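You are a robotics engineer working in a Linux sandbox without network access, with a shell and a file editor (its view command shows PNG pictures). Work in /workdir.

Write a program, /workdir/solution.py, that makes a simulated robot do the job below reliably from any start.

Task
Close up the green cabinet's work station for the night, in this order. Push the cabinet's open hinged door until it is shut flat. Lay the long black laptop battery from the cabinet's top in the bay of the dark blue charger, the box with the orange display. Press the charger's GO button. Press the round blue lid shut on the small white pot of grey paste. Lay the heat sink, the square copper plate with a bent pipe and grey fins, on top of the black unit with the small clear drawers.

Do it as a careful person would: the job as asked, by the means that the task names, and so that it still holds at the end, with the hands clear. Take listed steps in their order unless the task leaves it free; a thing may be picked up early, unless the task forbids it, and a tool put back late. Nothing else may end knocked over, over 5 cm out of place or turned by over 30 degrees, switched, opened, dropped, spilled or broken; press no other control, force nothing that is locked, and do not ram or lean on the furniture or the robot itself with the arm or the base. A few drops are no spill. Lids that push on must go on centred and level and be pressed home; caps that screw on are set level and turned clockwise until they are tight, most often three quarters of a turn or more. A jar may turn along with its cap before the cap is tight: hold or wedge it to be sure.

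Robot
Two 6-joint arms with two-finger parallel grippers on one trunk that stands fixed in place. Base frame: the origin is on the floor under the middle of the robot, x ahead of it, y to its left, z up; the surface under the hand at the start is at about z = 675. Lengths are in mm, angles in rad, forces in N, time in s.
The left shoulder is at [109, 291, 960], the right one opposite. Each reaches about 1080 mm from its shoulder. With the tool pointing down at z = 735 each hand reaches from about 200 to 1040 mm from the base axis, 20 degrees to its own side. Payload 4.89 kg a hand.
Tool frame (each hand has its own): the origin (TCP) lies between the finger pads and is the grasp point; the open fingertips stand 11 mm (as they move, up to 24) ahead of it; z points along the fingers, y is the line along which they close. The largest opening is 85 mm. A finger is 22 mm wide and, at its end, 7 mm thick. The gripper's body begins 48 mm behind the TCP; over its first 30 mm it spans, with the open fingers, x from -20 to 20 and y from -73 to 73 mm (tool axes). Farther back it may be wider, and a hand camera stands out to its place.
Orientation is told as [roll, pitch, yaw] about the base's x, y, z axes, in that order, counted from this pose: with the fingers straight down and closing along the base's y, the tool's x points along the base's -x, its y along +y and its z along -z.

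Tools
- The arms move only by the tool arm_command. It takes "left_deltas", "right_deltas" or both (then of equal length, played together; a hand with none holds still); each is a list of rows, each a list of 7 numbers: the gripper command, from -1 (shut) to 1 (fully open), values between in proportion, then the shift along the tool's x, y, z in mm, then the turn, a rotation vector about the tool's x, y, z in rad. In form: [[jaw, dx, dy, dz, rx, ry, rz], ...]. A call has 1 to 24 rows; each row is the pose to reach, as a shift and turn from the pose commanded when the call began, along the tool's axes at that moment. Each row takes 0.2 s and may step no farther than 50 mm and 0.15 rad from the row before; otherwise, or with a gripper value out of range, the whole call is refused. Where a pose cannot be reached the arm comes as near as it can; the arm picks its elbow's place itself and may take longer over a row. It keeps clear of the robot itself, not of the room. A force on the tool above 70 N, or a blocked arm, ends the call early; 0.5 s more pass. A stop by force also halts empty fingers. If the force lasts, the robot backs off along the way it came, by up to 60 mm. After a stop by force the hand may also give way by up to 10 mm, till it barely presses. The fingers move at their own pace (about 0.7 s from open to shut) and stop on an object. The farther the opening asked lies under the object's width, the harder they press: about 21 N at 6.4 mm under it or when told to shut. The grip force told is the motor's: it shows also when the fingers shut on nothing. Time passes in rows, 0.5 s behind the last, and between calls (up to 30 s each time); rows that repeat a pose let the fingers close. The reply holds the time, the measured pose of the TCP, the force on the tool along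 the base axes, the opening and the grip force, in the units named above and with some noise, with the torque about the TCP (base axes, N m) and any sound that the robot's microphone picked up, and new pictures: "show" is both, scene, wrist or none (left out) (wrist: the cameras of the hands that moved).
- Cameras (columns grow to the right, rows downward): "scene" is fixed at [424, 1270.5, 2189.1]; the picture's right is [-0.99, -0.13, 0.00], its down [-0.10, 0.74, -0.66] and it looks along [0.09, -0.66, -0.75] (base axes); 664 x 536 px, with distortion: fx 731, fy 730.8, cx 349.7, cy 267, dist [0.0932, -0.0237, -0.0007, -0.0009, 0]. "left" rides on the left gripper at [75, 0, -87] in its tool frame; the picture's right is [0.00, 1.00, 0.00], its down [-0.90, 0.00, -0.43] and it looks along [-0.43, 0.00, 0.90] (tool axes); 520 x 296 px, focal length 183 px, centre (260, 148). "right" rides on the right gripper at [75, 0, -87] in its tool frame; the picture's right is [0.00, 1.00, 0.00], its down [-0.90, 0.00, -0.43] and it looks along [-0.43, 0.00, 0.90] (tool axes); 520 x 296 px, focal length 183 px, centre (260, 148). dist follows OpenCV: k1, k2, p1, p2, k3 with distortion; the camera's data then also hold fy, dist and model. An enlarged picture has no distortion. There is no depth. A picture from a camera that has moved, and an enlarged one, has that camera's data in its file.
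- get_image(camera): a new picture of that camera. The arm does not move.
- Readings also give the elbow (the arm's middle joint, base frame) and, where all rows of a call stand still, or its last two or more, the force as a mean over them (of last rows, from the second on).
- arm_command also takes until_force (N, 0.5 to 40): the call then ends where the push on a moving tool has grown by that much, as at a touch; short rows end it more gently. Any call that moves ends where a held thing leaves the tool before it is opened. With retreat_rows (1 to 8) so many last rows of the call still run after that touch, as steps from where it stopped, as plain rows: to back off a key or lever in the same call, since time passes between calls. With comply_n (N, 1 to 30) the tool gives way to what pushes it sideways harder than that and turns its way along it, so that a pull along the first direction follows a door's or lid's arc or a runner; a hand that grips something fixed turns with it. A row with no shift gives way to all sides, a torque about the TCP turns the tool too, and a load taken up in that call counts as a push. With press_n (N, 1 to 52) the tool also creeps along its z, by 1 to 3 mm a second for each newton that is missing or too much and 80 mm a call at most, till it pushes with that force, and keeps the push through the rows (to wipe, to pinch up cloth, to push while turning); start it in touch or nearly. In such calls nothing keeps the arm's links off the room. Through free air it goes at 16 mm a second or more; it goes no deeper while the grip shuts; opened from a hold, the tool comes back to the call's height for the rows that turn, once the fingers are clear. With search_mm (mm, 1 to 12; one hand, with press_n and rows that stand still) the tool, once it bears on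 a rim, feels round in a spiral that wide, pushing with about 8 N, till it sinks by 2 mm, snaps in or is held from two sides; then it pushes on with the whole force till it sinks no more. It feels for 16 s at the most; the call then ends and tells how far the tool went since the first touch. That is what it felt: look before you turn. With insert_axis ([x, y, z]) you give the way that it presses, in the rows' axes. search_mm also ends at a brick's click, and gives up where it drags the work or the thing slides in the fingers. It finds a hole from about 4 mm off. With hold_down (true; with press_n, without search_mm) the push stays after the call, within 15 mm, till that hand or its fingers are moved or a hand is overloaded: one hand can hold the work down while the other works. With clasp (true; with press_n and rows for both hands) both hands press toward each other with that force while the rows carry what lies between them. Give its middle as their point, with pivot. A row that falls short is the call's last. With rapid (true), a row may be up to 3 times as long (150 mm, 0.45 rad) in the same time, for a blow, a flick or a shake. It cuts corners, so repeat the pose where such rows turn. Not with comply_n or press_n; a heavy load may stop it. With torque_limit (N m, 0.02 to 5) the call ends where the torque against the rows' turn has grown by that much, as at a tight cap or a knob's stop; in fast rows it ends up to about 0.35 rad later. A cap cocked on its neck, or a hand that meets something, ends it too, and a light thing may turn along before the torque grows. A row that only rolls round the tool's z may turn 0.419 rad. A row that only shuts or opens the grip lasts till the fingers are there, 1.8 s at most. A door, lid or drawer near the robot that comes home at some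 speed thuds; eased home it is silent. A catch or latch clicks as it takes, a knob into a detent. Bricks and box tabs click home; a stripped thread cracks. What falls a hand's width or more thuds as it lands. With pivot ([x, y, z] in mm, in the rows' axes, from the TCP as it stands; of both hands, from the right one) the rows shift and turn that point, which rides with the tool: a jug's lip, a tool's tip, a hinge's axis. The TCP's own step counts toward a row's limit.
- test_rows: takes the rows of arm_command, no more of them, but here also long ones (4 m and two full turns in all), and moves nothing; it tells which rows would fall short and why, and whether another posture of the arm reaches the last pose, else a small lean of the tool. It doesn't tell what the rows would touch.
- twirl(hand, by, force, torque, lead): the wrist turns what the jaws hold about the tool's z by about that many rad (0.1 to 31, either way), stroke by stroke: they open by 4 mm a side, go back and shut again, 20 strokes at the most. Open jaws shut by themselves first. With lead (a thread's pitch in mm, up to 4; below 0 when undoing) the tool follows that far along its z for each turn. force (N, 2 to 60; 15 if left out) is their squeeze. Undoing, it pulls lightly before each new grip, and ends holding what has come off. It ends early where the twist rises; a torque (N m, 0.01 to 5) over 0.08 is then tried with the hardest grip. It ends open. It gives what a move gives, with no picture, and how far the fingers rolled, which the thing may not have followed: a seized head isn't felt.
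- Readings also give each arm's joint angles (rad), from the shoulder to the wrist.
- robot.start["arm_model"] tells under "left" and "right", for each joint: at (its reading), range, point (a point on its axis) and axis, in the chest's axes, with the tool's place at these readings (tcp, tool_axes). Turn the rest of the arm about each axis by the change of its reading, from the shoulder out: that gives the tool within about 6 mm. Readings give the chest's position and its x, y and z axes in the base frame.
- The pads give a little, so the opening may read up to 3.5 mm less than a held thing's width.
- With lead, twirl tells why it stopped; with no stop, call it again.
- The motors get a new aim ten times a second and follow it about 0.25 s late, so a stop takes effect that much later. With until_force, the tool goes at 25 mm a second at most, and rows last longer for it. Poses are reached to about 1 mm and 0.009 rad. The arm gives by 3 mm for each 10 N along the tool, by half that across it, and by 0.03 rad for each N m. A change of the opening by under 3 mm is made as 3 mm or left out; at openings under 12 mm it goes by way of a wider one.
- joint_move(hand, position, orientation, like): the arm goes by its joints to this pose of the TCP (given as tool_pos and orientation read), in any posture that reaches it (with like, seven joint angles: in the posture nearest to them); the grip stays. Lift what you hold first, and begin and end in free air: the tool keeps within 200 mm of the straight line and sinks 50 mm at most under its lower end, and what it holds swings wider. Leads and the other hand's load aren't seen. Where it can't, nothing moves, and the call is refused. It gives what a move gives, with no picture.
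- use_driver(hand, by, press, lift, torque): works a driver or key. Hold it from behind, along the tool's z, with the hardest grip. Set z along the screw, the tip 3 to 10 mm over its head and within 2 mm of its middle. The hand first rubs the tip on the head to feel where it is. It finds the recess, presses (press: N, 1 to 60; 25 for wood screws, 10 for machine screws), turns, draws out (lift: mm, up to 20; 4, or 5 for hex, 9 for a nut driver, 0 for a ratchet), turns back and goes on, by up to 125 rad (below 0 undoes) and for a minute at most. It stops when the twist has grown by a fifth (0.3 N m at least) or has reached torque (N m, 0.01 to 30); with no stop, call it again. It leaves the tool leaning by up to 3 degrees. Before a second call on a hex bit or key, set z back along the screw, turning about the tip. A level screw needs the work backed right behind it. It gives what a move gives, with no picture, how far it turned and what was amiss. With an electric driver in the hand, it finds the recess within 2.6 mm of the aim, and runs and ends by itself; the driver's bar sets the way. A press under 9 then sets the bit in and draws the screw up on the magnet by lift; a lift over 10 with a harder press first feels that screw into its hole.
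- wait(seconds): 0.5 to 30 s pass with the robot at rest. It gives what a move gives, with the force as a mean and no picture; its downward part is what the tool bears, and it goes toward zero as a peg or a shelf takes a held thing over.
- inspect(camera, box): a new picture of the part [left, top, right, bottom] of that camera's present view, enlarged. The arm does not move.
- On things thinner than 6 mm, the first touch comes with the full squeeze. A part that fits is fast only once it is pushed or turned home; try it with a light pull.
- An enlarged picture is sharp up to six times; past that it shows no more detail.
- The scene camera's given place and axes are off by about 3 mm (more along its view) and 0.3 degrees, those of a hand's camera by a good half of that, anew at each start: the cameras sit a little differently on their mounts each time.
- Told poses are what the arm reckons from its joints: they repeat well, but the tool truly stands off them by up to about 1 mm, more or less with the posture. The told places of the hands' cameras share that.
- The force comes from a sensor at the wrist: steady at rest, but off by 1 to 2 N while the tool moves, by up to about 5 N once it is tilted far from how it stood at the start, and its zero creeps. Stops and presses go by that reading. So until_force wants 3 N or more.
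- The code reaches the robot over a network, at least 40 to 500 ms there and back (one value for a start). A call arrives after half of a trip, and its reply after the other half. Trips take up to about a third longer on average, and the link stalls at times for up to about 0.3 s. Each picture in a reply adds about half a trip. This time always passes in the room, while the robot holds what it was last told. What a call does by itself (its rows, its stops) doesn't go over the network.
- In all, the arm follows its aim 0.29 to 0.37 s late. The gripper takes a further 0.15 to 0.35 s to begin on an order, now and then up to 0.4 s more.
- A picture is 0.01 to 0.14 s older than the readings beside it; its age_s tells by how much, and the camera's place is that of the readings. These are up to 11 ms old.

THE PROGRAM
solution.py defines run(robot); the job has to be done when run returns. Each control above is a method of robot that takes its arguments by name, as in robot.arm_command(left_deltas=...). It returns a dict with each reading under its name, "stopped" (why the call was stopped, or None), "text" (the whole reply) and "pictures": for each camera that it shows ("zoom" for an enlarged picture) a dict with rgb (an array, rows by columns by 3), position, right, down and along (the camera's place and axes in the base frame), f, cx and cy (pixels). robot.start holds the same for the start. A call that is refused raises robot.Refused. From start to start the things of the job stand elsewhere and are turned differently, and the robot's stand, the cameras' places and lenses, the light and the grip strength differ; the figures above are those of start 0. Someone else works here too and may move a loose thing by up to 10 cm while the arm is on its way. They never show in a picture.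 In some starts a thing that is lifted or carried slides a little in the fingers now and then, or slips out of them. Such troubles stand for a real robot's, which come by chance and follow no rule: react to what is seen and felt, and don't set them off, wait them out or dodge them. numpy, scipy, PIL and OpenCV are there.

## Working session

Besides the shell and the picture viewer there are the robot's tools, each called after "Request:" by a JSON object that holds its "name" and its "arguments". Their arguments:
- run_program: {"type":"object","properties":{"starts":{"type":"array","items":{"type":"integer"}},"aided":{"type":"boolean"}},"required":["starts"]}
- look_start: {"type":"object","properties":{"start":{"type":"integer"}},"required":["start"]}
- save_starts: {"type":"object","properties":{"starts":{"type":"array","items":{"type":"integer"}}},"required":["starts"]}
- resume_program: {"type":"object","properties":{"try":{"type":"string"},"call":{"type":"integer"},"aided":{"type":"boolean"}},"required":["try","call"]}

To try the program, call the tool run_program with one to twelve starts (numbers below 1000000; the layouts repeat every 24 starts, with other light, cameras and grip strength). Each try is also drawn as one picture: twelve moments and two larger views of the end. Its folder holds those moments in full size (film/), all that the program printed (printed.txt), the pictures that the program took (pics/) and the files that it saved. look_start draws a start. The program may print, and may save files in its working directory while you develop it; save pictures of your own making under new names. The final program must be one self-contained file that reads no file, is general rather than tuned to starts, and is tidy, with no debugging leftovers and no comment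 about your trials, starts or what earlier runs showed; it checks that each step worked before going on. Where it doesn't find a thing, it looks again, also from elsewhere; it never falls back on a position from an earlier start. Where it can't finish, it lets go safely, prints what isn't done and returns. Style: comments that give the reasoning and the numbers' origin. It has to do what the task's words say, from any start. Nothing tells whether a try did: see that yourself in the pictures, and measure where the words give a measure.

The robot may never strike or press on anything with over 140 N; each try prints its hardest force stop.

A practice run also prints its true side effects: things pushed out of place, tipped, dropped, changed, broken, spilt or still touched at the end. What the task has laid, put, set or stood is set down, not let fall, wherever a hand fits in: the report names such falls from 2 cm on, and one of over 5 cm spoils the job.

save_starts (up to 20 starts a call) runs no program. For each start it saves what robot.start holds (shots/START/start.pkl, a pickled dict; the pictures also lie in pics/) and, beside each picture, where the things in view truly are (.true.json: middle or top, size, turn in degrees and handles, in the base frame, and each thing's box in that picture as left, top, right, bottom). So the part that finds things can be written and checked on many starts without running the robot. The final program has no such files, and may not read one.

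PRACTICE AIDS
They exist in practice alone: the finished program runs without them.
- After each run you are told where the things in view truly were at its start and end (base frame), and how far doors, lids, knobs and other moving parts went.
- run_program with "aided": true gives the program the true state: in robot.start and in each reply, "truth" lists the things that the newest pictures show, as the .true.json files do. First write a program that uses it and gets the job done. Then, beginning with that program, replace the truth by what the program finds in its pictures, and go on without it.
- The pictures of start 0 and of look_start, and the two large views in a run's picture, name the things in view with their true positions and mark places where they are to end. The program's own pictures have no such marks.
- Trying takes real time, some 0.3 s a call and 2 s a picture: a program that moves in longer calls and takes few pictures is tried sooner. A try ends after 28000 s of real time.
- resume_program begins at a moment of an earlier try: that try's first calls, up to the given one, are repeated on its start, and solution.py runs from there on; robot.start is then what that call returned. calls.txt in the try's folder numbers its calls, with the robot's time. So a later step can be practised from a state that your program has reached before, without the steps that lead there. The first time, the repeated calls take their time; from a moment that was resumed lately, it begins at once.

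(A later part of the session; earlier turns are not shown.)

```bash
cd /workdir && sed -n 1,520p dev/main.py
```

```text
"""Close up the green cabinet's work station for the night.

The right hand pushes the door shut; the left hand does the rest and carries the camera.
Things are found by their colour and shape in top views, and then measured by fitting their
outline to close pictures. Grasps and paths are chosen against a model of the arm and the room.

Lengths are in mm, forces in N. A pose is [x, y, z, roll, pitch, yaw] in the base frame. A thing's
frame has its origin in the middle of its foot. A hand's frame has its origin at the TCP, z up
toward the wrist, y along the closing line and x away from the camera.
"""
import collections
import itertools
import math

import cv2
import numpy as np
from scipy.spatial.transform import Rotation

TOP = 675.0                         # height of the cabinet's top, from the robot's data sheet
FLIP = np.diag([-1.0, 1.0, -1.0])   # turns hand axes into the robot's tool axes
OPEN = 85.0                         # largest opening
MARGIN = 5.0                        # room kept round the gripper, for the cameras' error
rad = math.radians


class Trouble(Exception):
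    """A step didn't work out; it is begun again from a new look at the room."""


# ---------------------------------------------------------------- poses

def pose(x=0.0, y=0.0, z=0.0, roll=0.0, pitch=0.0, yaw=0.0):
    return np.array([x, y, z, roll, pitch, yaw], float)


def axes(p):
    cr, cp, cy = (math.cos(a) for a in p[3:])
    sr, sp, sy = (math.sin(a) for a in p[3:])
    return np.array([[cy * cp, cy * sp * sr - sy * cr, cy * sp * cr + sy * sr],
                     [sy * cp, sy * sp * sr + cy * cr, sy * sp * cr - cy * sr],
                     [-sp, cp * sr, cp * cr]])


def pose_of(position, m):
    return pose(*position, math.atan2(m[2, 1], m[2, 2]), -math.asin(np.clip(m[2, 0], -1, 1)),
                math.atan2(m[1, 0], m[0, 0]))


def to_base(p, points):
    return np.asarray(points, float) @ axes(p).T + p[:3]


def to_local(p, points):
    return (np.asarray(points, float) - p[:3]) @ axes(p)


def compose(a, b):
    return pose_of(to_base(a, b[:3]), axes(a) @ axes(b))


def inverse(p):
    return pose_of(to_local(p, np.zeros(3)), axes(p).T)


def between(poses, step, turn=0.14):
    """The poses along straight lines through the given ones, without the first."""
    path = []
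    for a, b in zip(poses, poses[1:]):
        n = math.ceil(max(np.linalg.norm((b - a)[:3]) / step, np.abs(b - a)[3:].sum() / turn))
        path += [a + (b - a) * k / n for k in range(1, n + 1)]
    return path or [poses[-1]]


# ---------------------------------------------------------------- the things
# Sizes were measured in enlarged pictures and by touch.

def box(length, width, height, x=0.0, y=0.0, z=0.0):
    corners = np.array([(1, 1), (-1, 1), (-1, -1), (1, -1)]) * (length / 2, width / 2) + (x, y)
    return np.array([(*c, h) for h in (z, z + height) for c in corners])


def cylinder(radius, height):
    turns = np.linspace(0, 2 * math.pi, 40, endpoint=False)
    return np.array([(radius * math.cos(a), radius * math.sin(a), h) for h in (0, height) for a in turns])


def surface(part):
    """Points on the edges of a box or cylinder, close enough to stand for it in clearance tests."""
    foot, top = np.split(part, 2)
    rim = np.vstack([np.linspace(a, b, math.ceil(np.linalg.norm(b - a) / 10), endpoint=False)
                     for a, b in zip(foot, np.roll(foot, 1, axis=0))])
    return np.vstack([rim, rim + (top[0] - foot[0])])


class Thing:
    """A thing's shape and looks.

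    parts:   its convex bodies
    patches: (colour, body, weight) as seen from above; `around` is the same for a band round them
    turns:   the yaws to search, in degrees
    edges:   mixes of log red, green and blue that rise from the thing to what lies round it
    outline: the bodies whose outline that marks, if they aren't its parts
    slack:   how far its height, roll and pitch may be from those of lying flat
    least:   the match of colours, and the share of the outline, that must be seen to believe it
    """

    def __init__(self, name, parts, patches, around, turns, edges, outline=None, slack=(0.5, 0.003, 0.003),
                 least=(0.4, 0.5)):
        self.name, self.parts, self.patches, self.around = name, parts, patches, around
        self.outline = outline or parts
        self.turns, self.edges, self.slack = turns, np.array(edges, np.float32), slack
        self.least_match, self.least_outline = least
        self.corners = np.vstack(parts)
        self.points = np.vstack([surface(part) for part in parts])
        self.height = self.corners[:, 2].max()
        self.middle = (self.corners.min(0) + self.corners.max(0)) / 2
        self.radius = np.linalg.norm((self.corners - self.middle)[:, :2], axis=1).max()


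GREENER, BLUER, BRIGHTER = (-0.5, 1, -0.5), (-0.7, -0.3, 1), (0.3, 0.3, 0.3)

# The cabinet is modelled by its top alone, x to the wall; the doors lie flush with its front edge.
DEPTH, WIDTH = 575.0, 800.0
CABINET = Thing("cabinet", [box(DEPTH, WIDTH, 0)], [("green", box(DEPTH, WIDTH, 0), 1)], ("green", -1, 50),
                range(-12, 13, 3), [(0.5, -1, 0.5)], least=(0.25, 0.3))
DOOR_WIDTH, DOOR_TOP, HINGE_IN = 378.0, TOP - 25, 23.0

# The drawers face -x; their clear handles stand out 16 mm, from 40 mm above the foot on.
UNIT = Thing("drawer unit", [box(160, 400, 300)], [("plain", box(160, 400, 0), 3)], ("green", 1, 20),
             range(-12, 13, 3), [BRIGHTER], least=(2.6, 0.5))
HANDLES = box(16, 360, 240, x=-88, z=40)

# The white lettering tells the charger's front, -x, from its back. Its sides, like the battery's,
# mirror the green top, so the outline to go by is that of the upper face, inside its chamfer.
CHARGER = Thing("charger", [box(108, 240, 30)],
                [("plain", box(108, 240, 30), 1), ("pale", box(22, 108, 30, x=-31, y=53), 0.3)],
                ("plain", -1, 14), range(0, 360, 5), [GREENER, BLUER], [box(108, 240, 0, z=29)], (1, 0.005, 0.005))
BAY = pose(16.5, 0, 18, yaw=rad(-90))       # the battery's pose on the bay's floor
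BAY_DEPTH = 12.0
BUTTON = np.array([-32.5, -80, 34])

# The battery's label is on its -x half; its contacts meet the bay's when it lies as BAY says.
# It may rest with an end or a side on the cord or the cloth.
BATTERY_WIDTH = 50.0
BATTERY = Thing("battery", [box(208, BATTERY_WIDTH, 19)], [("black", box(208, BATTERY_WIDTH, 19), 1)],
                ("black", -1, 12), range(0, 180, 4), [GREENER, BLUER], [box(207.2, 49.2, 0, z=18)], (2, 0.05, 0.02))

POT = Thing("pot", [cylinder(22, 20)], [("pale", cylinder(22, 20), 1)], ("pale", -1, 12), [0], [GREENER])
LID_WIDTH = 48.6
LID = Thing("lid", [cylinder(LID_WIDTH / 2, 10)], [("sky", cylinder(LID_WIDTH / 2, 10), 1)],
            ("sky", -1, 12), [0], [(0, 1, -1)])
LID_SHUT = 23.0                             # height of the shut pot

# The heat sink's frame is in its plate; the pipe leaves along x and bends left into the fins.
PLATE, TABS, FINS = box(44, 44, 6), box(73, 40, 3), box(28, 52, 11, x=79.5, y=64.5)
SINK = Thing("heat sink", [PLATE, TABS, FINS],
             [("copper", PLATE, 0.6), ("copper", box(44, 5, 5, x=44), 0.15), ("plain", FINS, 0.3)],
             ("plain", -0.4, 10), range(0, 360, 5), [GREENER], [box(44, 44, 0, z=6), FINS], (0.7, 0.005, 0.005))


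# ---------------------------------------------------------------- the gripper and the arm

def tip(width):
    """How far the fingertips stand ahead of the TCP: they swing on 57 mm links. Fits touches to 0.5 mm."""
    return 24.2 - 57.15 + math.sqrt(57.15 ** 2 - (width / 2 - 5) ** 2)


def finger(width):
    """Cross-sections (z, half thickness, inner y, outer y) of one finger, measured from the side."""
    end, inner, spread = -tip(width), width / 2, width / OPEN
    knuckle = 62 + 13 * spread
    return np.array([(end, 11, inner, inner + 7), (end + 6, 11, inner, inner + 13),
                     (end + 38, 11, inner, inner + 13), (end + 42, 14, inner, inner + 31),
                     (62 + 20 * spread, 20, 0, knuckle), (100, 20, 0, knuckle)])


PALM = box(40, 50, 50, z=48)
MOUNTS = np.vstack([surface(box(34, 28, 34, x=-81, z=82)), surface(box(26, 36, 40, x=42, z=82))])


def gripper_points(width):
    sections = finger(width)
    heights = np.union1d(sections[:, 0], np.arange(sections[0, 0], 100, 8))
    half, inner, outer = (np.interp(heights, sections[:, 0], sections[:, k]) for k in (1, 2, 3))
    return np.vstack([MOUNTS] + [np.stack([sx * half, sy * y, heights], 1) for sx in (-1, 0, 1)
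                                 for sy in (-1, 1) for y in (inner, (inner + outer) / 2, outer)])


def gripper_parts(width):
    """The convex bodies of the gripper that its own camera sees."""
    rings = [np.array([(sx * half, y, z) for sx in (-1, 1) for y in (inner, outer)])
             for z, half, inner, outer in finger(width)]
    return [PALM] + [np.vstack(pair) * (1, side, 1) for pair in zip(rings, rings[1:]) for side in (-1, 1)]


def pinch(at, heading, lean, width):
    """The hand pose whose fingertips, at this opening, end over `at` with their lowest corner at its height.

    A positive lean takes the wrist toward the camera's side.
    """
    p = pose(pitch=-lean, yaw=heading)
    p[:3] = np.add(at, (0, 0, 11 * abs(math.sin(lean)))) + axes(p)[:, 2] * tip(width)
    return p


def backed(p, distance):
    """The pose drawn back along the fingers."""
    return compose(p, pose(z=distance))


class Hand:
    """One arm: its readings, its moves and its reach."""

    def __init__(self, robot, side):
        self.robot, self.side, self.reply = robot, side, robot.start
        self.opening = OPEN
        self.load = None            # the thing held, and its pose in the hand's frame
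        self.spread = 0.0           # the opening at which it is held
        self.aim = self.pose        # the pose commanded last, from which the next rows count
        model = robot.start["arm_model"][side]
        point, sideways = np.array(model["point"]), np.array(model["axis"][1])
        self.shoulder = point[0] + robot.start["chest position"]
        self.upper, self.fore = (np.linalg.norm(np.cross(point[b] - point[a], sideways))
                                 for a, b in ((1, 3), (3, 4)))
        self.fore_aside, self.wrist_aside = ((point[k] - point[0]) @ sideways for k in (4, 5))
        self.wrist = abs((point[6] - point[4]) @ model["axis"][5])
        self.tool = abs((model["tcp"] - point[5]) @ model["tool_axes"][2])
        camera = robot.start["pictures"][side]
        self.eye = to_local(self.pose, camera["position"])
        self.eye_axes = np.array([camera[k] for k in ("right", "down", "along")]) @ axes(self.pose)
        self.lens = {k: camera[k] for k in ("f", "cx", "cy")}
        self.frame = np.array(camera["rgb"].shape[1::-1])

    @property
    def pose(self):
        return pose(*self.reply[self.side + "_tool_pos"], *self.reply[self.side + "_orientation"])

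    @property
    def width(self):
        return self.reply[self.side + "_width"]

    def bringing(self, p):
        """The pose that brings the load to p."""
        return compose(p, inverse(self.load[1]))

    def heard(self, sound):
        return any(line.startswith("heard") and sound in line for line in self.reply["text"].splitlines())

    def links(self, p):
        """Centres and radii of balls that cover wrist and forearm at this pose, and the reach that is to spare."""
        m = axes(p)
        up = m[:, 2]
        wrist = p[:3] + self.tool * up
        out = wrist - self.shoulder
        heading = math.atan2(out[1], out[0]) - math.asin(np.clip(self.wrist_aside / math.hypot(*out[:2]), -1, 1))
        ahead = np.array([math.cos(heading), math.sin(heading), 0])
        aside = np.array([-ahead[1], ahead[0], 0])
        link = np.cross(aside, up)
        link /= np.linalg.norm(link)
        inner = wrist - self.wrist * link
        far, high = (inner - self.shoulder) @ ahead, inner[2] - self.shoulder[2]
        span = math.hypot(far, high)
        twist = math.atan2(np.cross(link, m[:, 0]) @ up, link @ m[:, 0])
        # Folded tighter than 225 mm the arm meets its own base; the last joint ends at 3.05 rad.
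        spare = min(span - 225, self.upper + self.fore - 3 - span, 100 * (2.95 - abs(twist)))
        bend = (span ** 2 + self.upper ** 2 - self.fore ** 2) / (2 * span * self.upper)
        rise = math.atan2(high, far) + math.acos(np.clip(bend, -1, 1))
        elbow = self.shoulder + self.fore_aside * aside + self.upper * (math.cos(rise) * ahead + (0, 0, math.sin(rise)))
        fore_end = inner + (self.fore_aside - self.wrist_aside) * aside
        chain = ((p[:3] + 135 * up, wrist + 20 * up, 41), (wrist, inner, 45), (inner, fore_end, 58), (fore_end, elbow, 55))
        return np.vstack([np.linspace(a, b, 8) for a, b, _ in chain]), np.repeat([r for _, _, r in chain], 8), spare

    def send(self, poses, **options):
        """One call that leads through these poses. Gives the reason if it was stopped."""
        tool = axes(self.aim) @ FLIP
        rows = [[2 * self.opening / OPEN - 1, *((p[:3] - self.aim[:3]) @ tool),
                 *Rotation.from_matrix(tool.T @ axes(p) @ FLIP).as_rotvec()] for p in poses]
        try:
            self.reply = self.robot.arm_command(**{self.side + "_deltas": np.array(rows).tolist()}, **options)
        except self.robot.Refused as refusal:
            raise Trouble(str(refusal)) from None
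        stopped = self.reply["stopped"]
        # Counting from the measured pose each time would add the arm's play twice.
        miss = np.abs(self.pose - poses[-1])
        self.aim = self.pose if stopped or miss[:3].max() > 2 or miss[3:].max() > 0.02 else poses[-1]
        if self.load and (self.width < self.spread - 5 or "left the tool" in (stopped or "")):
            # Only fingers that go on to shut are empty; others still have it by some part.
            self.reply = self.robot.wait(seconds=1)
            thing, self.spread = self.load[0], self.width
            if self.width < 3:
                self.load = None
            raise Trouble(f"the {thing.name} slipped {'in' if self.load else 'out of'} the fingers")
        return stopped

    def move(self, *goals, step=None, **options):
        """Straight lines through the goals, slower with a load. Tells whether a touch ended it."""
        path = between([self.aim, *goals], step or (25 if self.load else 45))
        for k in range(0, len(path), 24):
            stopped = self.send(path[k:k + 24], **options)
            if stopped and "left the tool" in stopped:      # what the fingertips had only pressed on
                return self.move(*goals, step=step, **options)
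            if stopped and "as was asked" not in stopped:
                raise Trouble(stopped)
            if stopped:
                return True
        return False

    def feel(self, goal, force):
        """Go slowly toward the goal till the tool touches with this force. Tells whether it did."""
        return self.move(goal, step=4, until_force=force)

    def press(self, force, poses=()):
        """Bear straight down with this force for a second, and on through the given poses."""
        down = np.array([0, 0, -1.0]) @ axes(self.pose) @ FLIP
        stopped = self.send([self.aim] * 6 + list(poses), press_n=force, insert_axis=down.tolist())
        if stopped:
            raise Trouble(stopped)

    def grip(self, opening):
        self.opening = opening
        self.send([self.aim] * 3)

    def look(self, points=None):
        """A picture from the hand's camera, enlarged to the given points if there are any."""
        if points is None:
            data = self.robot.get_image(camera=self.side)["pictures"][self.side]
        else:
            seen = (to_local(self.pose, points) - self.eye) @ self.eye_axes.T
            pixels = self.lens["f"] * seen[:, :2] / seen[:, 2:] + (self.lens["cx"], self.lens["cy"])
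            low, high = np.clip([pixels.min(0) - 12, pixels.max(0) + 12], 0, self.frame)
            # The box keeps the frame's shape, and the picture is sharp up to six times.
            size = self.frame * np.clip(((high - low) / self.frame).max(), 0.25, 1)
            low = np.clip((low + high - size) / 2, 0, self.frame - size)
            data = self.robot.inspect(camera=self.side, box=[int(v) for v in (*low, *(low + size))])["pictures"]["zoom"]
        return Picture(data).without(self.pose, gripper_parts(self.width))


# ---------------------------------------------------------------- vision

def ramp(value, low, high):
    return np.clip((value - low) / (high - low), 0, 1)


def greenness(rgb):
    r, g, b = cv2.split(rgb)
    return ramp((g - np.maximum(r, b)) / (g + 15), 0.12, 0.28)


def balanced(rgb):
    """The picture freed of the light's strength and cast: the cabinet's green is brought to its daylight shade."""
    green = rgb[greenness(rgb) > 0.9]
    return rgb * ((88, 156, 56) / np.median(green, 0)).astype(np.float32) if len(green) > rgb.size / 100 else rgb


def colours(rgb):
    """Soft maps of the colours that tell the things apart."""
    r, g, b = cv2.split(rgb)
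    green = greenness(rgb)
    blue = ramp((b - r) / (b + 15), 0.3, 0.45)
    copper = ramp((r - g) / (r + 15), 0.1, 0.25)
    plain = (1 - green) * (1 - blue)
    return {"green": green, "copper": copper, "plain": plain,
            "sky": blue * ramp(g, 72, 92),
            # The charger's bay is nearly as dark as the battery, but bluish.
            "black": plain * (1 - ramp((r + g + b) / 3 + 3 * np.maximum(b - r - 2, 0), 42, 62)),
            "pale": plain * (1 - copper) * ramp(g, 75, 105)}


class Picture:
    """A picture with its camera, and the pixels of it that aren't taken by known things."""

    def __init__(self, data):
        self.data = data
        self.rgb = balanced(cv2.GaussianBlur(data["rgb"].astype(np.float32), (0, 0), 0.8))
        self.colour = colours(self.rgb)
        # In logarithms a hue's edge is as strong in the shade as in the light; the offset keeps the grain down.
        self.tones = 100 * np.log(self.rgb + 25)
        self.free = np.ones(self.rgb.shape[:2], np.uint8)

    def depth(self, points):
        return (points - self.data["position"]) @ self.data["along"]

    def project(self, points):
        c = self.data
        depth = np.maximum(self.depth(points), 5)
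        x, y = ((points - c["position"]) @ c[k] / depth for k in ("right", "down"))
        if c.get("dist") is not None:
            k1, k2, p1, p2, k3 = c["dist"]
            r2 = np.minimum(x * x + y * y, 1)
            bend = 1 + k1 * r2 + k2 * r2 ** 2 + k3 * r2 ** 3
            x, y = x * bend + 2 * p1 * x * y + p2 * (r2 + 2 * x * x), y * bend + p1 * (r2 + 2 * y * y) + 2 * p2 * x * y
        # Pixel centres lie at halves in the camera's data and at whole numbers in the array.
        return np.stack([c["cx"] + c["f"] * x, c["cy"] + c.get("fy", c["f"]) * y], -1) - 0.5

    def without(self, p, parts):
        """The same picture with these bodies blanked out, and 2.5 mm round them for the camera's error."""
        other = object.__new__(Picture)
        other.__dict__.update(self.__dict__, free=self.free.copy())
        for part in parts:
            points = to_base(p, part)
            hull = cv2.convexHull(np.clip(self.project(points), -2e4, 2e4).astype(np.int32))
            rim = 2 + 2.5 * self.data["f"] / max(self.depth(points).mean(), 90)
            cv2.fillConvexPoly(other.free, hull, 0)
            cv2.polylines(other.free, [hull], True, 0, int(2 * rim))
        return other

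    def read(self, image, pixels):
        pixels = np.clip(pixels, -1e4, 1e4).astype(np.float32)
        return cv2.remap(image, pixels[..., 0], pixels[..., 1], cv2.INTER_LINEAR)

    def shows(self, pixels):
        return self.read(self.free.astype(np.float32), pixels) > 0.99

    def share(self, colour, points):
        """How much of a colour there is at each of a grid of points; NaN where they can't be seen."""
        pixels = self.project(points)
        return np.where(self.shows(pixels), self.read(self.colour[colour], pixels), np.nan)


def search(thing, pictures, frame, extent, foot=TOP, cell=2.5, merge=np.mean):
    """Where the thing's colours match best in a top view of a rectangle. Gives the pose, or None.

    What can't be seen counts as a weak match, so that a partly hidden thing is found where it is.
    """
    xs, ys = (np.arange(-e / 2, e / 2 + cell, cell) for e in extent)
    grid = to_base(frame, np.stack([*np.meshgrid(xs, ys, indexing="ij"), np.zeros((len(xs), len(ys)))], -1))
    grid[..., 2] = foot + thing.patches[0][1][:, 2].max()
    views = {colour: merge(np.ma.masked_invalid([p.share(colour, grid) for p in pictures]), 0).filled(0.3).astype(np.float32)
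             for colour in {patch[0] for patch in thing.patches} | {thing.around[0]}}
    band = round(thing.around[2] / cell)
    half = math.ceil(np.linalg.norm(thing.corners[:, :2], axis=1).max() / cell) + band + 2
    disc = cv2.getStructuringElement(cv2.MORPH_ELLIPSE, (2 * band + 1,) * 2)
    best, found = thing.least_match, None
    for turn in thing.turns:
        kernels = {colour: np.zeros((2 * half + 1,) * 2, np.float32) for colour in views}
        body = np.zeros((2 * half + 1,) * 2, np.uint8)
        for colour, part, weight in thing.patches:
            outline = to_base(pose(yaw=rad(turn)), part)[:, 1::-1] / cell + half
            patch = cv2.fillConvexPoly(np.zeros_like(body), cv2.convexHull((outline * 16).astype(np.int32)), 1, shift=4)
            kernels[colour] += patch / patch.sum() * weight
            body |= patch
        ring = cv2.dilate(body, disc) - body
        kernels[thing.around[0]] += ring / ring.sum() * thing.around[1]
        score = sum(cv2.filter2D(views[c], -1, kernels[c], borderType=cv2.BORDER_CONSTANT) for c in views)
        at = np.unravel_index(score.argmax(), score.shape)
        if score[at] > best:
            best, found = score[at], pose(*grid[at][:2], foot, yaw=frame[5] + rad(turn))
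    return found


def outline_edges(thing, p, picture, reach):
    """Points of the thing's outline in view, and the edges that the picture has within `reach` mm of them.

    Gives the points (thing's frame), their outward normals, the edges' pixels, the edges' strength
    and the mm that a pixel spans there.
    """
    points, normals = [], []
    for part in thing.outline:
        pixels = picture.project(to_base(p, part))
        hull = cv2.convexHull(pixels.astype(np.float32), returnPoints=False)[:, 0]
        for a, b in zip(hull, np.roll(hull, -1)):
            side = pixels[b] - pixels[a]
            length = np.linalg.norm(side)
            n = int(np.clip(length / 4, 1, 100))
            if length > 1:
                points.append(part[a] + np.outer((np.arange(n) + 0.5) / n, part[b] - part[a]))
                normals.append(np.tile((side[1] / length, -side[0] / length), (n, 1)))
    points, normals = np.vstack(points), np.vstack(normals)
    placed = to_base(p, points)
    pixels, scale = picture.project(placed), np.maximum(picture.depth(placed), 5) / picture.data["f"]
    span = np.clip(reach / scale, 2, 40)
    offsets = np.arange(-math.ceil(span.max()) - 2, math.ceil(span.max()) + 2.1, 0.5)
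    lines = pixels[:, None] + offsets[:, None] * normals[:, None]
    shown = picture.shows(lines)
    profile = picture.read(picture.tones, lines) @ thing.edges.T
    rise = (profile[:, 6:] - profile[:, :-6]).max(2) * (shown[:, 6:] & shown[:, :-6])
    offsets = offsets[3:-3]
    nearness = np.clip(1 - 0.5 * (offsets / span[:, None]) ** 2, 0, 1) * (np.abs(offsets) <= span[:, None])
    peak = np.clip((rise * nearness).argmax(1), 2, len(offsets) - 3)
    before, at, after = (rise[np.arange(len(peak)), peak + k] for k in (-2, 0, 2))
    found = offsets[peak] + np.clip(0.5 * (after - before) / np.maximum(2 * at - before - after, 1e-3), -1, 1)
    middle = shown.shape[1] // 2
    visible = shown[:, middle - 4:middle + 5].all(1)
    return [v[visible] for v in (points, normals, pixels + found[:, None] * normals, at, scale)]


def refine(thing, pictures, guess, reach, slack):
    """Move the thing's outline onto the pictures' edges. Gives the share of it that they bear out, and the pose."""
    turn = 0.1 if len(thing.turns) > 1 else 1e-4
    prior = 1 / np.array([reach, reach, *(slack or thing.slack), turn]) ** 2
    p = guess.copy()
    for shrink in (1, 1, 0.6, 0.4, 0.3, 0.2, 0.2):
        matches = [(picture, *outline_edges(thing, p, picture, max(reach * shrink, 1.5))) for picture in pictures]

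        def misses(q):
            return np.concatenate([((picture.project(to_base(q, points)) - edges) * normals).sum(1) * scale
                                   for picture, points, normals, edges, _, scale in matches])

        strength, scale = (np.concatenate([m[k] for m in matches]) for k in (4, 5))
        if len(scale) < 20:
            return 0.0, guess
        noise = np.maximum(0.5, 0.8 * scale)
        nudges = np.diag([0.1] * 3 + [1e-3] * 3)
        slopes = np.stack([(misses(p + n) - misses(p)) / n.sum() for n in nudges], 1)
        for _ in range(4):
            miss = misses(p)
            # Faint edges count less, and those far from the outline hardly at all.
            weight = ramp(strength, 10, 30) / (1 + (miss / np.maximum(noise, reach * shrink / 3)) ** 2) ** 2
            # Neighbouring points share their errors, so four of them count as one.
            weight = weight / (4 * noise ** 2)
            information = slopes.T @ (slopes * weight[:, None]) + np.diag(prior)
            p = p - np.linalg.solve(information, slopes.T @ (weight * miss) + prior * (p - guess))
    agree = np.mean((np.abs(misses(p)) < 2 * noise) & (strength > 18))
    doubt = np.sqrt(np.diag(np.linalg.inv(information))[:2]).max()
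    return agree * (doubt < 2.5), p


def fit(thing, pictures, guesses, reach=10.0, slack=None):
    """The pose that the pictures bear out, or None. A later guess has to lead to a clearly better one than the first."""
    results = [refine(thing, pictures, guess, reach, slack) for guess in guesses]
```

```bash
cd /workdir && sed -n 520,880p dev/main.py
```

```text
    results = [refine(thing, pictures, guess, reach, slack) for guess in guesses]
    agree, p = max(results, key=lambda result: result[0] + 0.1 * (result is results[0]))
    return p if agree > thing.least_outline else None


def by_label(battery, picture):
    """The battery's pose, turned end for end if the white print shows on its other half."""
    half = np.array([[(x, y, BATTERY.height) for x in range(15, 96)] for y in range(-17, 18)])
    contrast = []
    for side in (1, -1):
        pixels = picture.project(to_base(battery, half * (side, 1, 1)))
        tones = picture.read(picture.tones, pixels)[picture.shows(pixels)]
        contrast.append(np.ptp(np.percentile(tones.mean(1), (50, 98))) if len(tones) > 300 else 30)
    return compose(battery, pose(yaw=math.pi * (contrast[0] > contrast[1])))


def door_angle(picture, cabinet):
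    """How far the door stands open, from the outer edge of its top, green against the floor.

    Under 2.5 degrees that edge can't be told from the cabinet's own, and the angle is given as zero.
    """
    for degrees in np.arange(110, 2.4, -0.5):
        door = door_pose(cabinet, rad(degrees))
        lines = [[(x, -y, 0) for y in np.arange(180, DOOR_WIDTH - 10, 10)] for x in (5, -5)]
        inside, outside = picture.share("green", to_base(door, lines))
        if np.nan_to_num(inside - outside).mean() > 0.7:
            return rad(degrees)
    return 0.0


def door_pose(cabinet, angle):
    """The door's frame: at the top of its hinge, the leaf along -y, its outer face toward -x."""
    return compose(cabinet, pose(-DEPTH / 2, WIDTH / 2 - HINGE_IN, DOOR_TOP - TOP, yaw=-angle))


# ---------------------------------------------------------------- planning

Grasp = collections.namedtuple("Grasp", "pose width opening cost")      # pose in the thing's frame
# The thing's pose in its support's frame, and how far from there the hand stops to look.
Goal = collections.namedtuple("Goal", "pose standoff")

# The battery is taken 12 mm off its middle, which brings its near end into the camera's view. The
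# deep grip holds it level; the shallow one keeps clear of the cord and the cloth's folds.
BATTERY_GRASPS = [Grasp(pinch((-12 * math.cos(heading), 0, height), heading, rad(lean), BATTERY_WIDTH),
                        BATTERY_WIDTH, BATTERY_WIDTH + 16, lean / 10 + height)
                  for lean in (0, 10, 20) for heading in (0, math.pi) for height in (5, 9)]
# Where its middle can't be reached, it is pulled out by an end, the wrist leaning outward.
BATTERY_ENDS = [Grasp(pinch((-off * math.cos(heading), 0, 9), heading, rad(lean), BATTERY_WIDTH),
                      BATTERY_WIDTH, BATTERY_WIDTH + 13, off / 10 + lean / 10)
                for off in (60, 76, 92) for lean in (20, 35) for heading in (0, math.pi)]
LID_GRASPS = [Grasp(pinch((0, 0, 1.5), rad(heading), rad(lean), LID_WIDTH), LID_WIDTH, LID_WIDTH + gap,
                    lean / 10 + (20 - gap) / 10)
              for lean in (0, 15) for heading in range(-150, 151, 30) for gap in (20, 12)]
# The arm reaches the unit's top only with a leaning hand. The fins give a deeper hold than the plate.
SINK_GRASPS = [Grasp(pinch(at, rad(heading + back), rad(lean), width), width, width + gap,
                     cost + abs(lean - 25) / 20 + (20 - gap) / 10)
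               for at, heading, width, cost in (((79.5, 58, 1.5), 90, 28, 0), ((0, 0, 1), 0, 44, 3))
               for back in (0, 180) for lean in (25, 15, 35, 45) for gap in (20, 12)]


def distance(points, p, part):
    """Distance of each point from the box round a body; below zero inside."""
    local = to_local(p, points)
    out = np.maximum(part.min(0) - local, local - part.max(0))
    return np.linalg.norm(np.maximum(out, 0), axis=1) + np.minimum(out.max(1), 0)


class Room:
    """Where everything was last seen, and what a hand can do among it."""

    def __init__(self):
        self.at = {}

    def bodies(self, skip):
        cabinet = self.at[CABINET]
        # The top is set low so that fingertips may go down to it. Plug and cord stand out from the wall.
        yield cabinet, box(DEPTH, WIDTH, TOP, z=-TOP - MARGIN - 8)
        yield cabinet, box(100, 3000, 2000, x=DEPTH / 2 + 58, z=-TOP)
        yield cabinet, box(100, 3000, 220, x=DEPTH / 2 + 25, z=50)
        for thing, p in self.at.items():
            if thing is not CABINET and thing not in skip:
                for part in thing.parts + [HANDLES] * (thing is UNIT):
                    yield p, part

    def gaps(self, points, radii=0.0, skip=()):
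        return np.array([(distance(points, p, part) - radii).min() for p, part in self.bodies(skip)])

    def gap(self, thing, p):
        """The room round a thing if it were at p."""
        return self.gaps(to_base(p, thing.points), skip=[thing]).min()

    def clearances(self, hand, p, opening, skip=()):
        """The room that each body leaves round arm, gripper and load at a pose, and the reach that is to spare."""
        centres, radii, spare = hand.links(p)
        points = gripper_points(opening)
        if hand.load:
            points = np.vstack([points, to_base(hand.load[1], hand.load[0].points)])
        return np.append(self.gaps(np.vstack([centres, to_base(p, points)]), np.pad(radii, (0, len(points))), skip), spare)

    def is_free(self, hand, poses, opening, skip=(), margin=MARGIN):
        return all((self.clearances(hand, p, opening, skip) > margin).all() for p in [poses[0]] + between(poses, 15))

    def route(self, hand, goal):
        """The lowest free way to a pose: straight, over things, or by way of the open front of the top."""
        start = hand.aim
        opening = max(hand.opening, hand.width)
        # Where the hand begins or ends close to something, the way must only get no closer to that.
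        ends = np.minimum(*(self.clearances(hand, p, opening) for p in (start, goal))) - 0.5
        front = to_base(self.at[CABINET], (-110, 0, 0))[0]
        detours = sorted(itertools.product((0, 30, 60, 130, 300), (0, 70, 110, 200, 345, 400)),
                         key=lambda detour: detour[0] / 4 + detour[1])
        for margin, (drawn, height) in itertools.product((12, MARGIN), detours):
            a, b = (p - pose(np.clip(p[0] - front, 0, drawn)) for p in (start, goal))
            up, down = (p + pose(z=max(TOP + height - p[2], 0)) for p in (a, b))
            over = [p + pose(z=max(up[2], down[2]) - p[2]) for p in (a, b)]
            for way in ([up, down], [up, *over], [a, *over, b]):
                if self.is_free(hand, [start, *way, goal], opening, margin=np.minimum(ends, margin)):
                    return [*way, goal]
        raise Trouble("no free way for the arm")

    def footing(self, thing, p):
        """The height that a thing lies at if its middle is at p: one that slipped may be on the charger or the pot."""
        for other in (CHARGER, POT):
            if other is not thing and other in self.at and distance(
                    [(*p[:2], TOP + 10)], self.at[other], other.parts[0])[0] < -2:
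                return TOP + other.height
        return TOP

    def viewpoints(self, hand, thing):
        """Free hand poses from which the camera has the thing clear of the fingers and of the unit.

        The steepest come first; beside the unit, those are from above its top.
        """
        target = to_base(self.at[thing], thing.middle)
        near = max(190, 150 + thing.radius)
        for slant, heading, far in sorted(itertools.product((5, 15, 25, 40), range(-90, 91, 30), (near, 440)),
                                          key=lambda view: view[0] + abs(view[1]) / 5 + view[2] / 15):
            p = pose(pitch=-rad(slant - 10), yaw=rad(heading))
            eye = target + axes(pose(pitch=-rad(slant), yaw=p[5]))[:, 2] * far
            p[:3] = eye - axes(p) @ hand.eye
            if (self.is_free(hand, [p], OPEN, margin=15)
                    and distance(np.linspace(target, eye, 20), self.at[UNIT], UNIT.parts[0]).min() > 3):
                yield p

    def can_grasp(self, hand, thing, at, grasp, margin=MARGIN):
        # The way down is felt, so the fingertips need no margin below them.
        p = compose(at, grasp.pose) + pose(z=MARGIN)
        return (self.is_free(hand, [p, backed(p, 80)], grasp.opening, [thing], margin)
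                and self.is_free(hand, [p, p + pose(z=45)], grasp.width, [thing], margin))

    def placing(self, hand, thing, held, width, goals, onto):
        """The first goal that the hand can reach with the thing lying in it as `held`; None if there is none."""
        for goal in goals:
            p = compose(compose(self.at[onto], goal.pose), inverse(held))
            standoff = p + pose(*axes(pose(yaw=p[5])) @ goal.standoff)
            above = p + pose(z=goal.standoff[2])
            if (self.is_free(hand, [p, above, standoff], width, [thing, onto])
                    and self.is_free(hand, [p, p + pose(z=45)], width + 12, [thing, onto])
                    and self.gap(thing, compose(standoff, held)) > MARGIN):
                return goal, standoff
        return None

    def slide_plan(self, hand, thing, grasps, holds, moves):
        """The first move after which the thing can be grasped, and that one of the holds can make.

        A move is a change of pose, and the end of the thing (1, -1, or 0 for any) that the hold must be at.
        Gives the hold and the thing's poses on the way, or None.
        """
        start = self.at[thing]
        room = min(MARGIN, self.gap(thing, start) - 1)
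        holds = [hold for hold in holds if self.can_grasp(hand, thing, start, hold)]
        for move, side in moves:
            end, usable = start + move, [hold for hold in holds if hold.pose[0] * side >= 0]
            outline = to_local(self.at[CABINET], to_base(end, thing.corners))[:, :2]
            if (not usable or (np.abs(outline) > (DEPTH / 2 + 5, WIDTH / 2 - 20)).any()
                    or self.gap(thing, end) < room
                    or not any(self.can_grasp(hand, thing, end, grasp, MARGIN + 7) for grasp in grasps)):
                continue
            way = [start] + between([start, end], 10, 0.07)
            if all(self.gap(thing, p) >= room for p in way):
                for hold in usable:
                    if self.is_free(hand, [compose(p, hold.pose) for p in way], hold.opening, [thing]):
                        return hold, way
        return None

    def pull_plan(self, hand, thing, grasps, holds):
        """The shortest pull by an end. The other end trails, so the fingers have hardly any twist to bear."""
        pulls = sorted(itertools.product(range(20, 161, 10), np.radians(range(-30, 31, 5)), (1, -1)),
                       key=lambda pull: pull[0] + 170 * abs(pull[1]))
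        m, half = axes(self.at[thing]), thing.radius
        moves = [(pose(*m @ (length - half * (1 - math.cos(turn)), half * math.sin(turn), 0) * side, yaw=turn), side)
                 for length, turn, side in pulls]
        return self.slide_plan(hand, thing, grasps, holds, moves)

    def drag_plan(self, hand, thing, grasps, holds):
        """The shortest slide in any direction, with the fingertips on the thing's top."""
        steps = range(-120, 121, 10)
        drags = sorted(itertools.product(steps, steps, range(-30, 31, 10)), key=lambda m: math.hypot(*m[:2]) + abs(m[2]))
        moves = [(pose(dx, dy, yaw=rad(turn)), 0) for dx, dy, turn in drags if math.hypot(dx, dy) > 15]
        return self.slide_plan(hand, thing, grasps, holds, moves)


def drag_hold(at, heading, lean, opening, cost=0):
    """Fingertips set on a thing's top, with their lowest corner on the point."""
    ahead = 11 * math.cos(lean) * np.array([math.cos(heading), math.sin(heading), 0]) * (lean > 0)
    return Grasp(pinch(at + ahead, heading, lean, opening), opening, opening, cost)


# Two fingertips spread along the battery steer it; in tight places they move toward its free side.
BATTERY_HOLDS = [drag_hold((along, -inward * side, 19), rad(90 * side), rad(lean), 76)
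                 for inward in (0, 7, 13) for along in (0, 25, -25) for lean in (20, 30, 40) for side in (1, -1)]
SINK_HOLDS = [drag_hold((0, 0, 5), rad(heading), rad(lean), 20) for lean in (20, 35) for heading in range(0, 360, 45)]


# ---------------------------------------------------------------- the job

class Station:
    def __init__(self, robot):
        self.robot, self.room = robot, Room()
        self.left, self.right = Hand(robot, "left"), Hand(robot, "right")
        self.at = self.room.at
        self.picture = None         # the last close picture
        self.origin = None          # the hand's pose where it took up its load
        self.failures = 0

    # -------- moving and looking

    def travel(self, goal, opening=None):
        hand = self.left
        if opening is not None and opening < hand.opening:
            hand.opening = opening
        hand.move(*self.room.route(hand, goal))
        if opening is not None and abs(hand.width - opening) > 2:
            hand.grip(opening)

    def overview(self, x, y, lean, heading=0):
        """A wide picture with the camera high over a point of the top, above the unit's height."""
        p = pose(pitch=-rad(lean), yaw=self.at[CABINET][5] + rad(heading))
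        p[:3] = to_base(self.at[CABINET], (x, y, 470)) - axes(p) @ self.left.eye
        self.travel(p, OPEN)
        return self.left.look()

    def door_view(self):
        return self.overview(-DEPTH / 2, 110, -20)

    def sight_cabinet(self, pictures):
        # Only the top is green at its own height from every side.
        cabinet = search(CABINET, pictures, pose(750, 0, TOP), (1200, 1800), cell=8, merge=np.min)
        if cabinet is None:
            self.at.pop(CABINET, None)
            raise Trouble("the cabinet isn't in view")
        self.at[CABINET] = cabinet

    def find_furniture(self):
        if CABINET not in self.at:
            scene = Picture(self.robot.get_image(camera="scene")["pictures"]["scene"])
            self.sight_cabinet([self.left.look(), self.right.look(), scene])
        aside = 20 * (self.failures % 4)
        pictures = [self.overview(-195, 180 + aside, 0), self.overview(-250, 130 - aside, 30)]
        self.sight_cabinet(pictures)
        cabinet = fit(CABINET, pictures, [self.at[CABINET]], 40)
        if cabinet is None:
            raise Trouble("the cabinet's edges aren't clear")
        unit = search(UNIT, pictures[1:], cabinet, (DEPTH, WIDTH), cell=4)
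        if unit is not None:
            # The battery, if it lies alongside, looks like more of the unit.
            guesses = [compose(unit, pose(y=y)) for y in (0, -30, -60, 30)]
            unit = fit(UNIT, [pictures[1], self.left.look(to_base(unit, UNIT.corners))], guesses, 15)
        if unit is None:
            raise Trouble("the drawer unit isn't in view")
        self.at[CABINET], self.at[UNIT] = cabinet, unit

    def survey(self, needed, wanted=()):
        """Find things roughly, from further viewpoints for as long as a needed one is missing."""
        missing = [*needed, *wanted]
        views = [(-195, 180, 0), (-60, 230, 0), (-150, -20, 0), (-40, 330, -10, -60)]
        for view in views:
            picture = self.overview(*view).without(self.at[UNIT], UNIT.parts)
            for thing in list(missing):
                found = search(thing, [picture], self.at[CABINET], (DEPTH + 20, WIDTH))
                if found is None:
                    self.at.pop(thing, None)
                else:
                    self.at[thing] = pose(*found[:2], self.room.footing(thing, found), yaw=found[5])
                    missing.remove(thing)
            if not set(needed) & set(missing):
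                return
        raise Trouble(f"the {missing[0].name} isn't in view")

    def measure(self, thing, picture=None):
        """Find the thing exactly, in a close picture of where it was. Tells whether it was there."""
        last = self.at[thing]
        middle = pose(*to_base(last, thing.middle), yaw=self.at[CABINET][5])
        if picture is None:
            picture = self.left.look(to_base(last, thing.middle + (thing.corners - thing.middle) * (1 + 25 / thing.radius)))
        picture = picture.without(self.at[UNIT], UNIT.parts)
        rough, foot = None, last[2]
        for _ in range(2):
            rough = search(thing, [picture], middle, (2 * thing.radius + 90,) * 2, foot, cell=2)
            if rough is not None:
                foot = self.room.footing(thing, rough)
        # Colours mislead in a slanting view, so the last pose is tried as well. On another thing
        # it may lie aslant, part way down into the bay or over the pot's rim.
        guesses = [p for p in (rough, last) if p is not None]
        found = fit(thing, [picture], guesses, slack=(6, 0.1, 0.05) if foot > TOP else None)
        # Against the bay's dark gap the battery's outline is faint; there its colour has to do.
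        if found is None and thing is BATTERY and foot > TOP:
            found = rough
        if found is None:
            return False
        if thing is BATTERY:
            # The drawers' clear handles, where they hang over it, would pass for print.
            found = by_label(found, picture.without(self.at[UNIT], [HANDLES]))
        # One picture tells the place of the upper face well, its height and slope poorly.
        self.at[thing] = pose(*to_base(found, (0, 0, thing.height))[:2], self.room.footing(thing, found), yaw=found[5])
        self.picture = picture
        return True

    def locate(self, thing):
        views = list(self.room.viewpoints(self.left, thing))
        for view in views[self.failures % 3::4][:2]:
            self.travel(view, OPEN)
            if self.measure(thing):
                return
        raise Trouble(f"the {thing.name} isn't where it was")

    # -------- taking and putting

    def clutter(self, thing, grasp):
        """The share of the fingertips' way in that isn't bare top: the cord or the spreader may lie there."""
        p = compose(self.at[thing], grasp.pose)
        ys = np.arange(grasp.width / 2 + 2, grasp.opening / 2 + 10)
        way = to_base(p, [[(x, y, -tip(grasp.width)) for y in (*ys, *-ys)] for x in range(-14, 15, 2)])
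        if way[..., 2].min() > TOP + 7:
            return 0.0
        way[..., 2] = TOP + 3
        return np.nan_to_num(1 - self.picture.without(self.at[thing], thing.parts).share("green", way)).mean()

    def best_grasp(self, thing, grasps, chosen):
        """The cheapest grasp that has room. The one chosen before is kept unless another is clearly better."""
        def cost(grasp):
            turn = abs(compose(self.at[thing], grasp.pose)[5])
            return grasp.cost + turn / 2 + 60 * self.clutter(thing, grasp) - 3 * (grasp is chosen)

        return next((grasp for grasp in sorted(grasps, key=cost) if self.room.can_grasp(
            self.left, thing, self.at[thing], grasp, MARGIN - 2.5 * (grasp is chosen))), None)

    def drag(self, thing, hold, way):
        """Slide a thing along the way with the fingertips on its top."""
        hand = self.left
        poses = [compose(p, hold.pose) for p in way]
        above = poses[0] + pose(z=7)
        self.travel(backed(above, 70), hold.opening)
        hand.move(backed(above, 30))
        if not hand.feel(above, 4) and not hand.feel(poses[0] - pose(z=7), 4):
            raise Trouble(f"the {thing.name} wasn't under the fingertips")
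        sunk = pose(z=hand.pose[2] - poses[0][2])
        # At 13 N the fingertips hold better on the thing than the thing does on the bare top.
        hand.press(13, [p + sunk for p in poses[1:]])
        above = poses[-1] + sunk + pose(z=10)
        hand.move(above, backed(above, 60))
```

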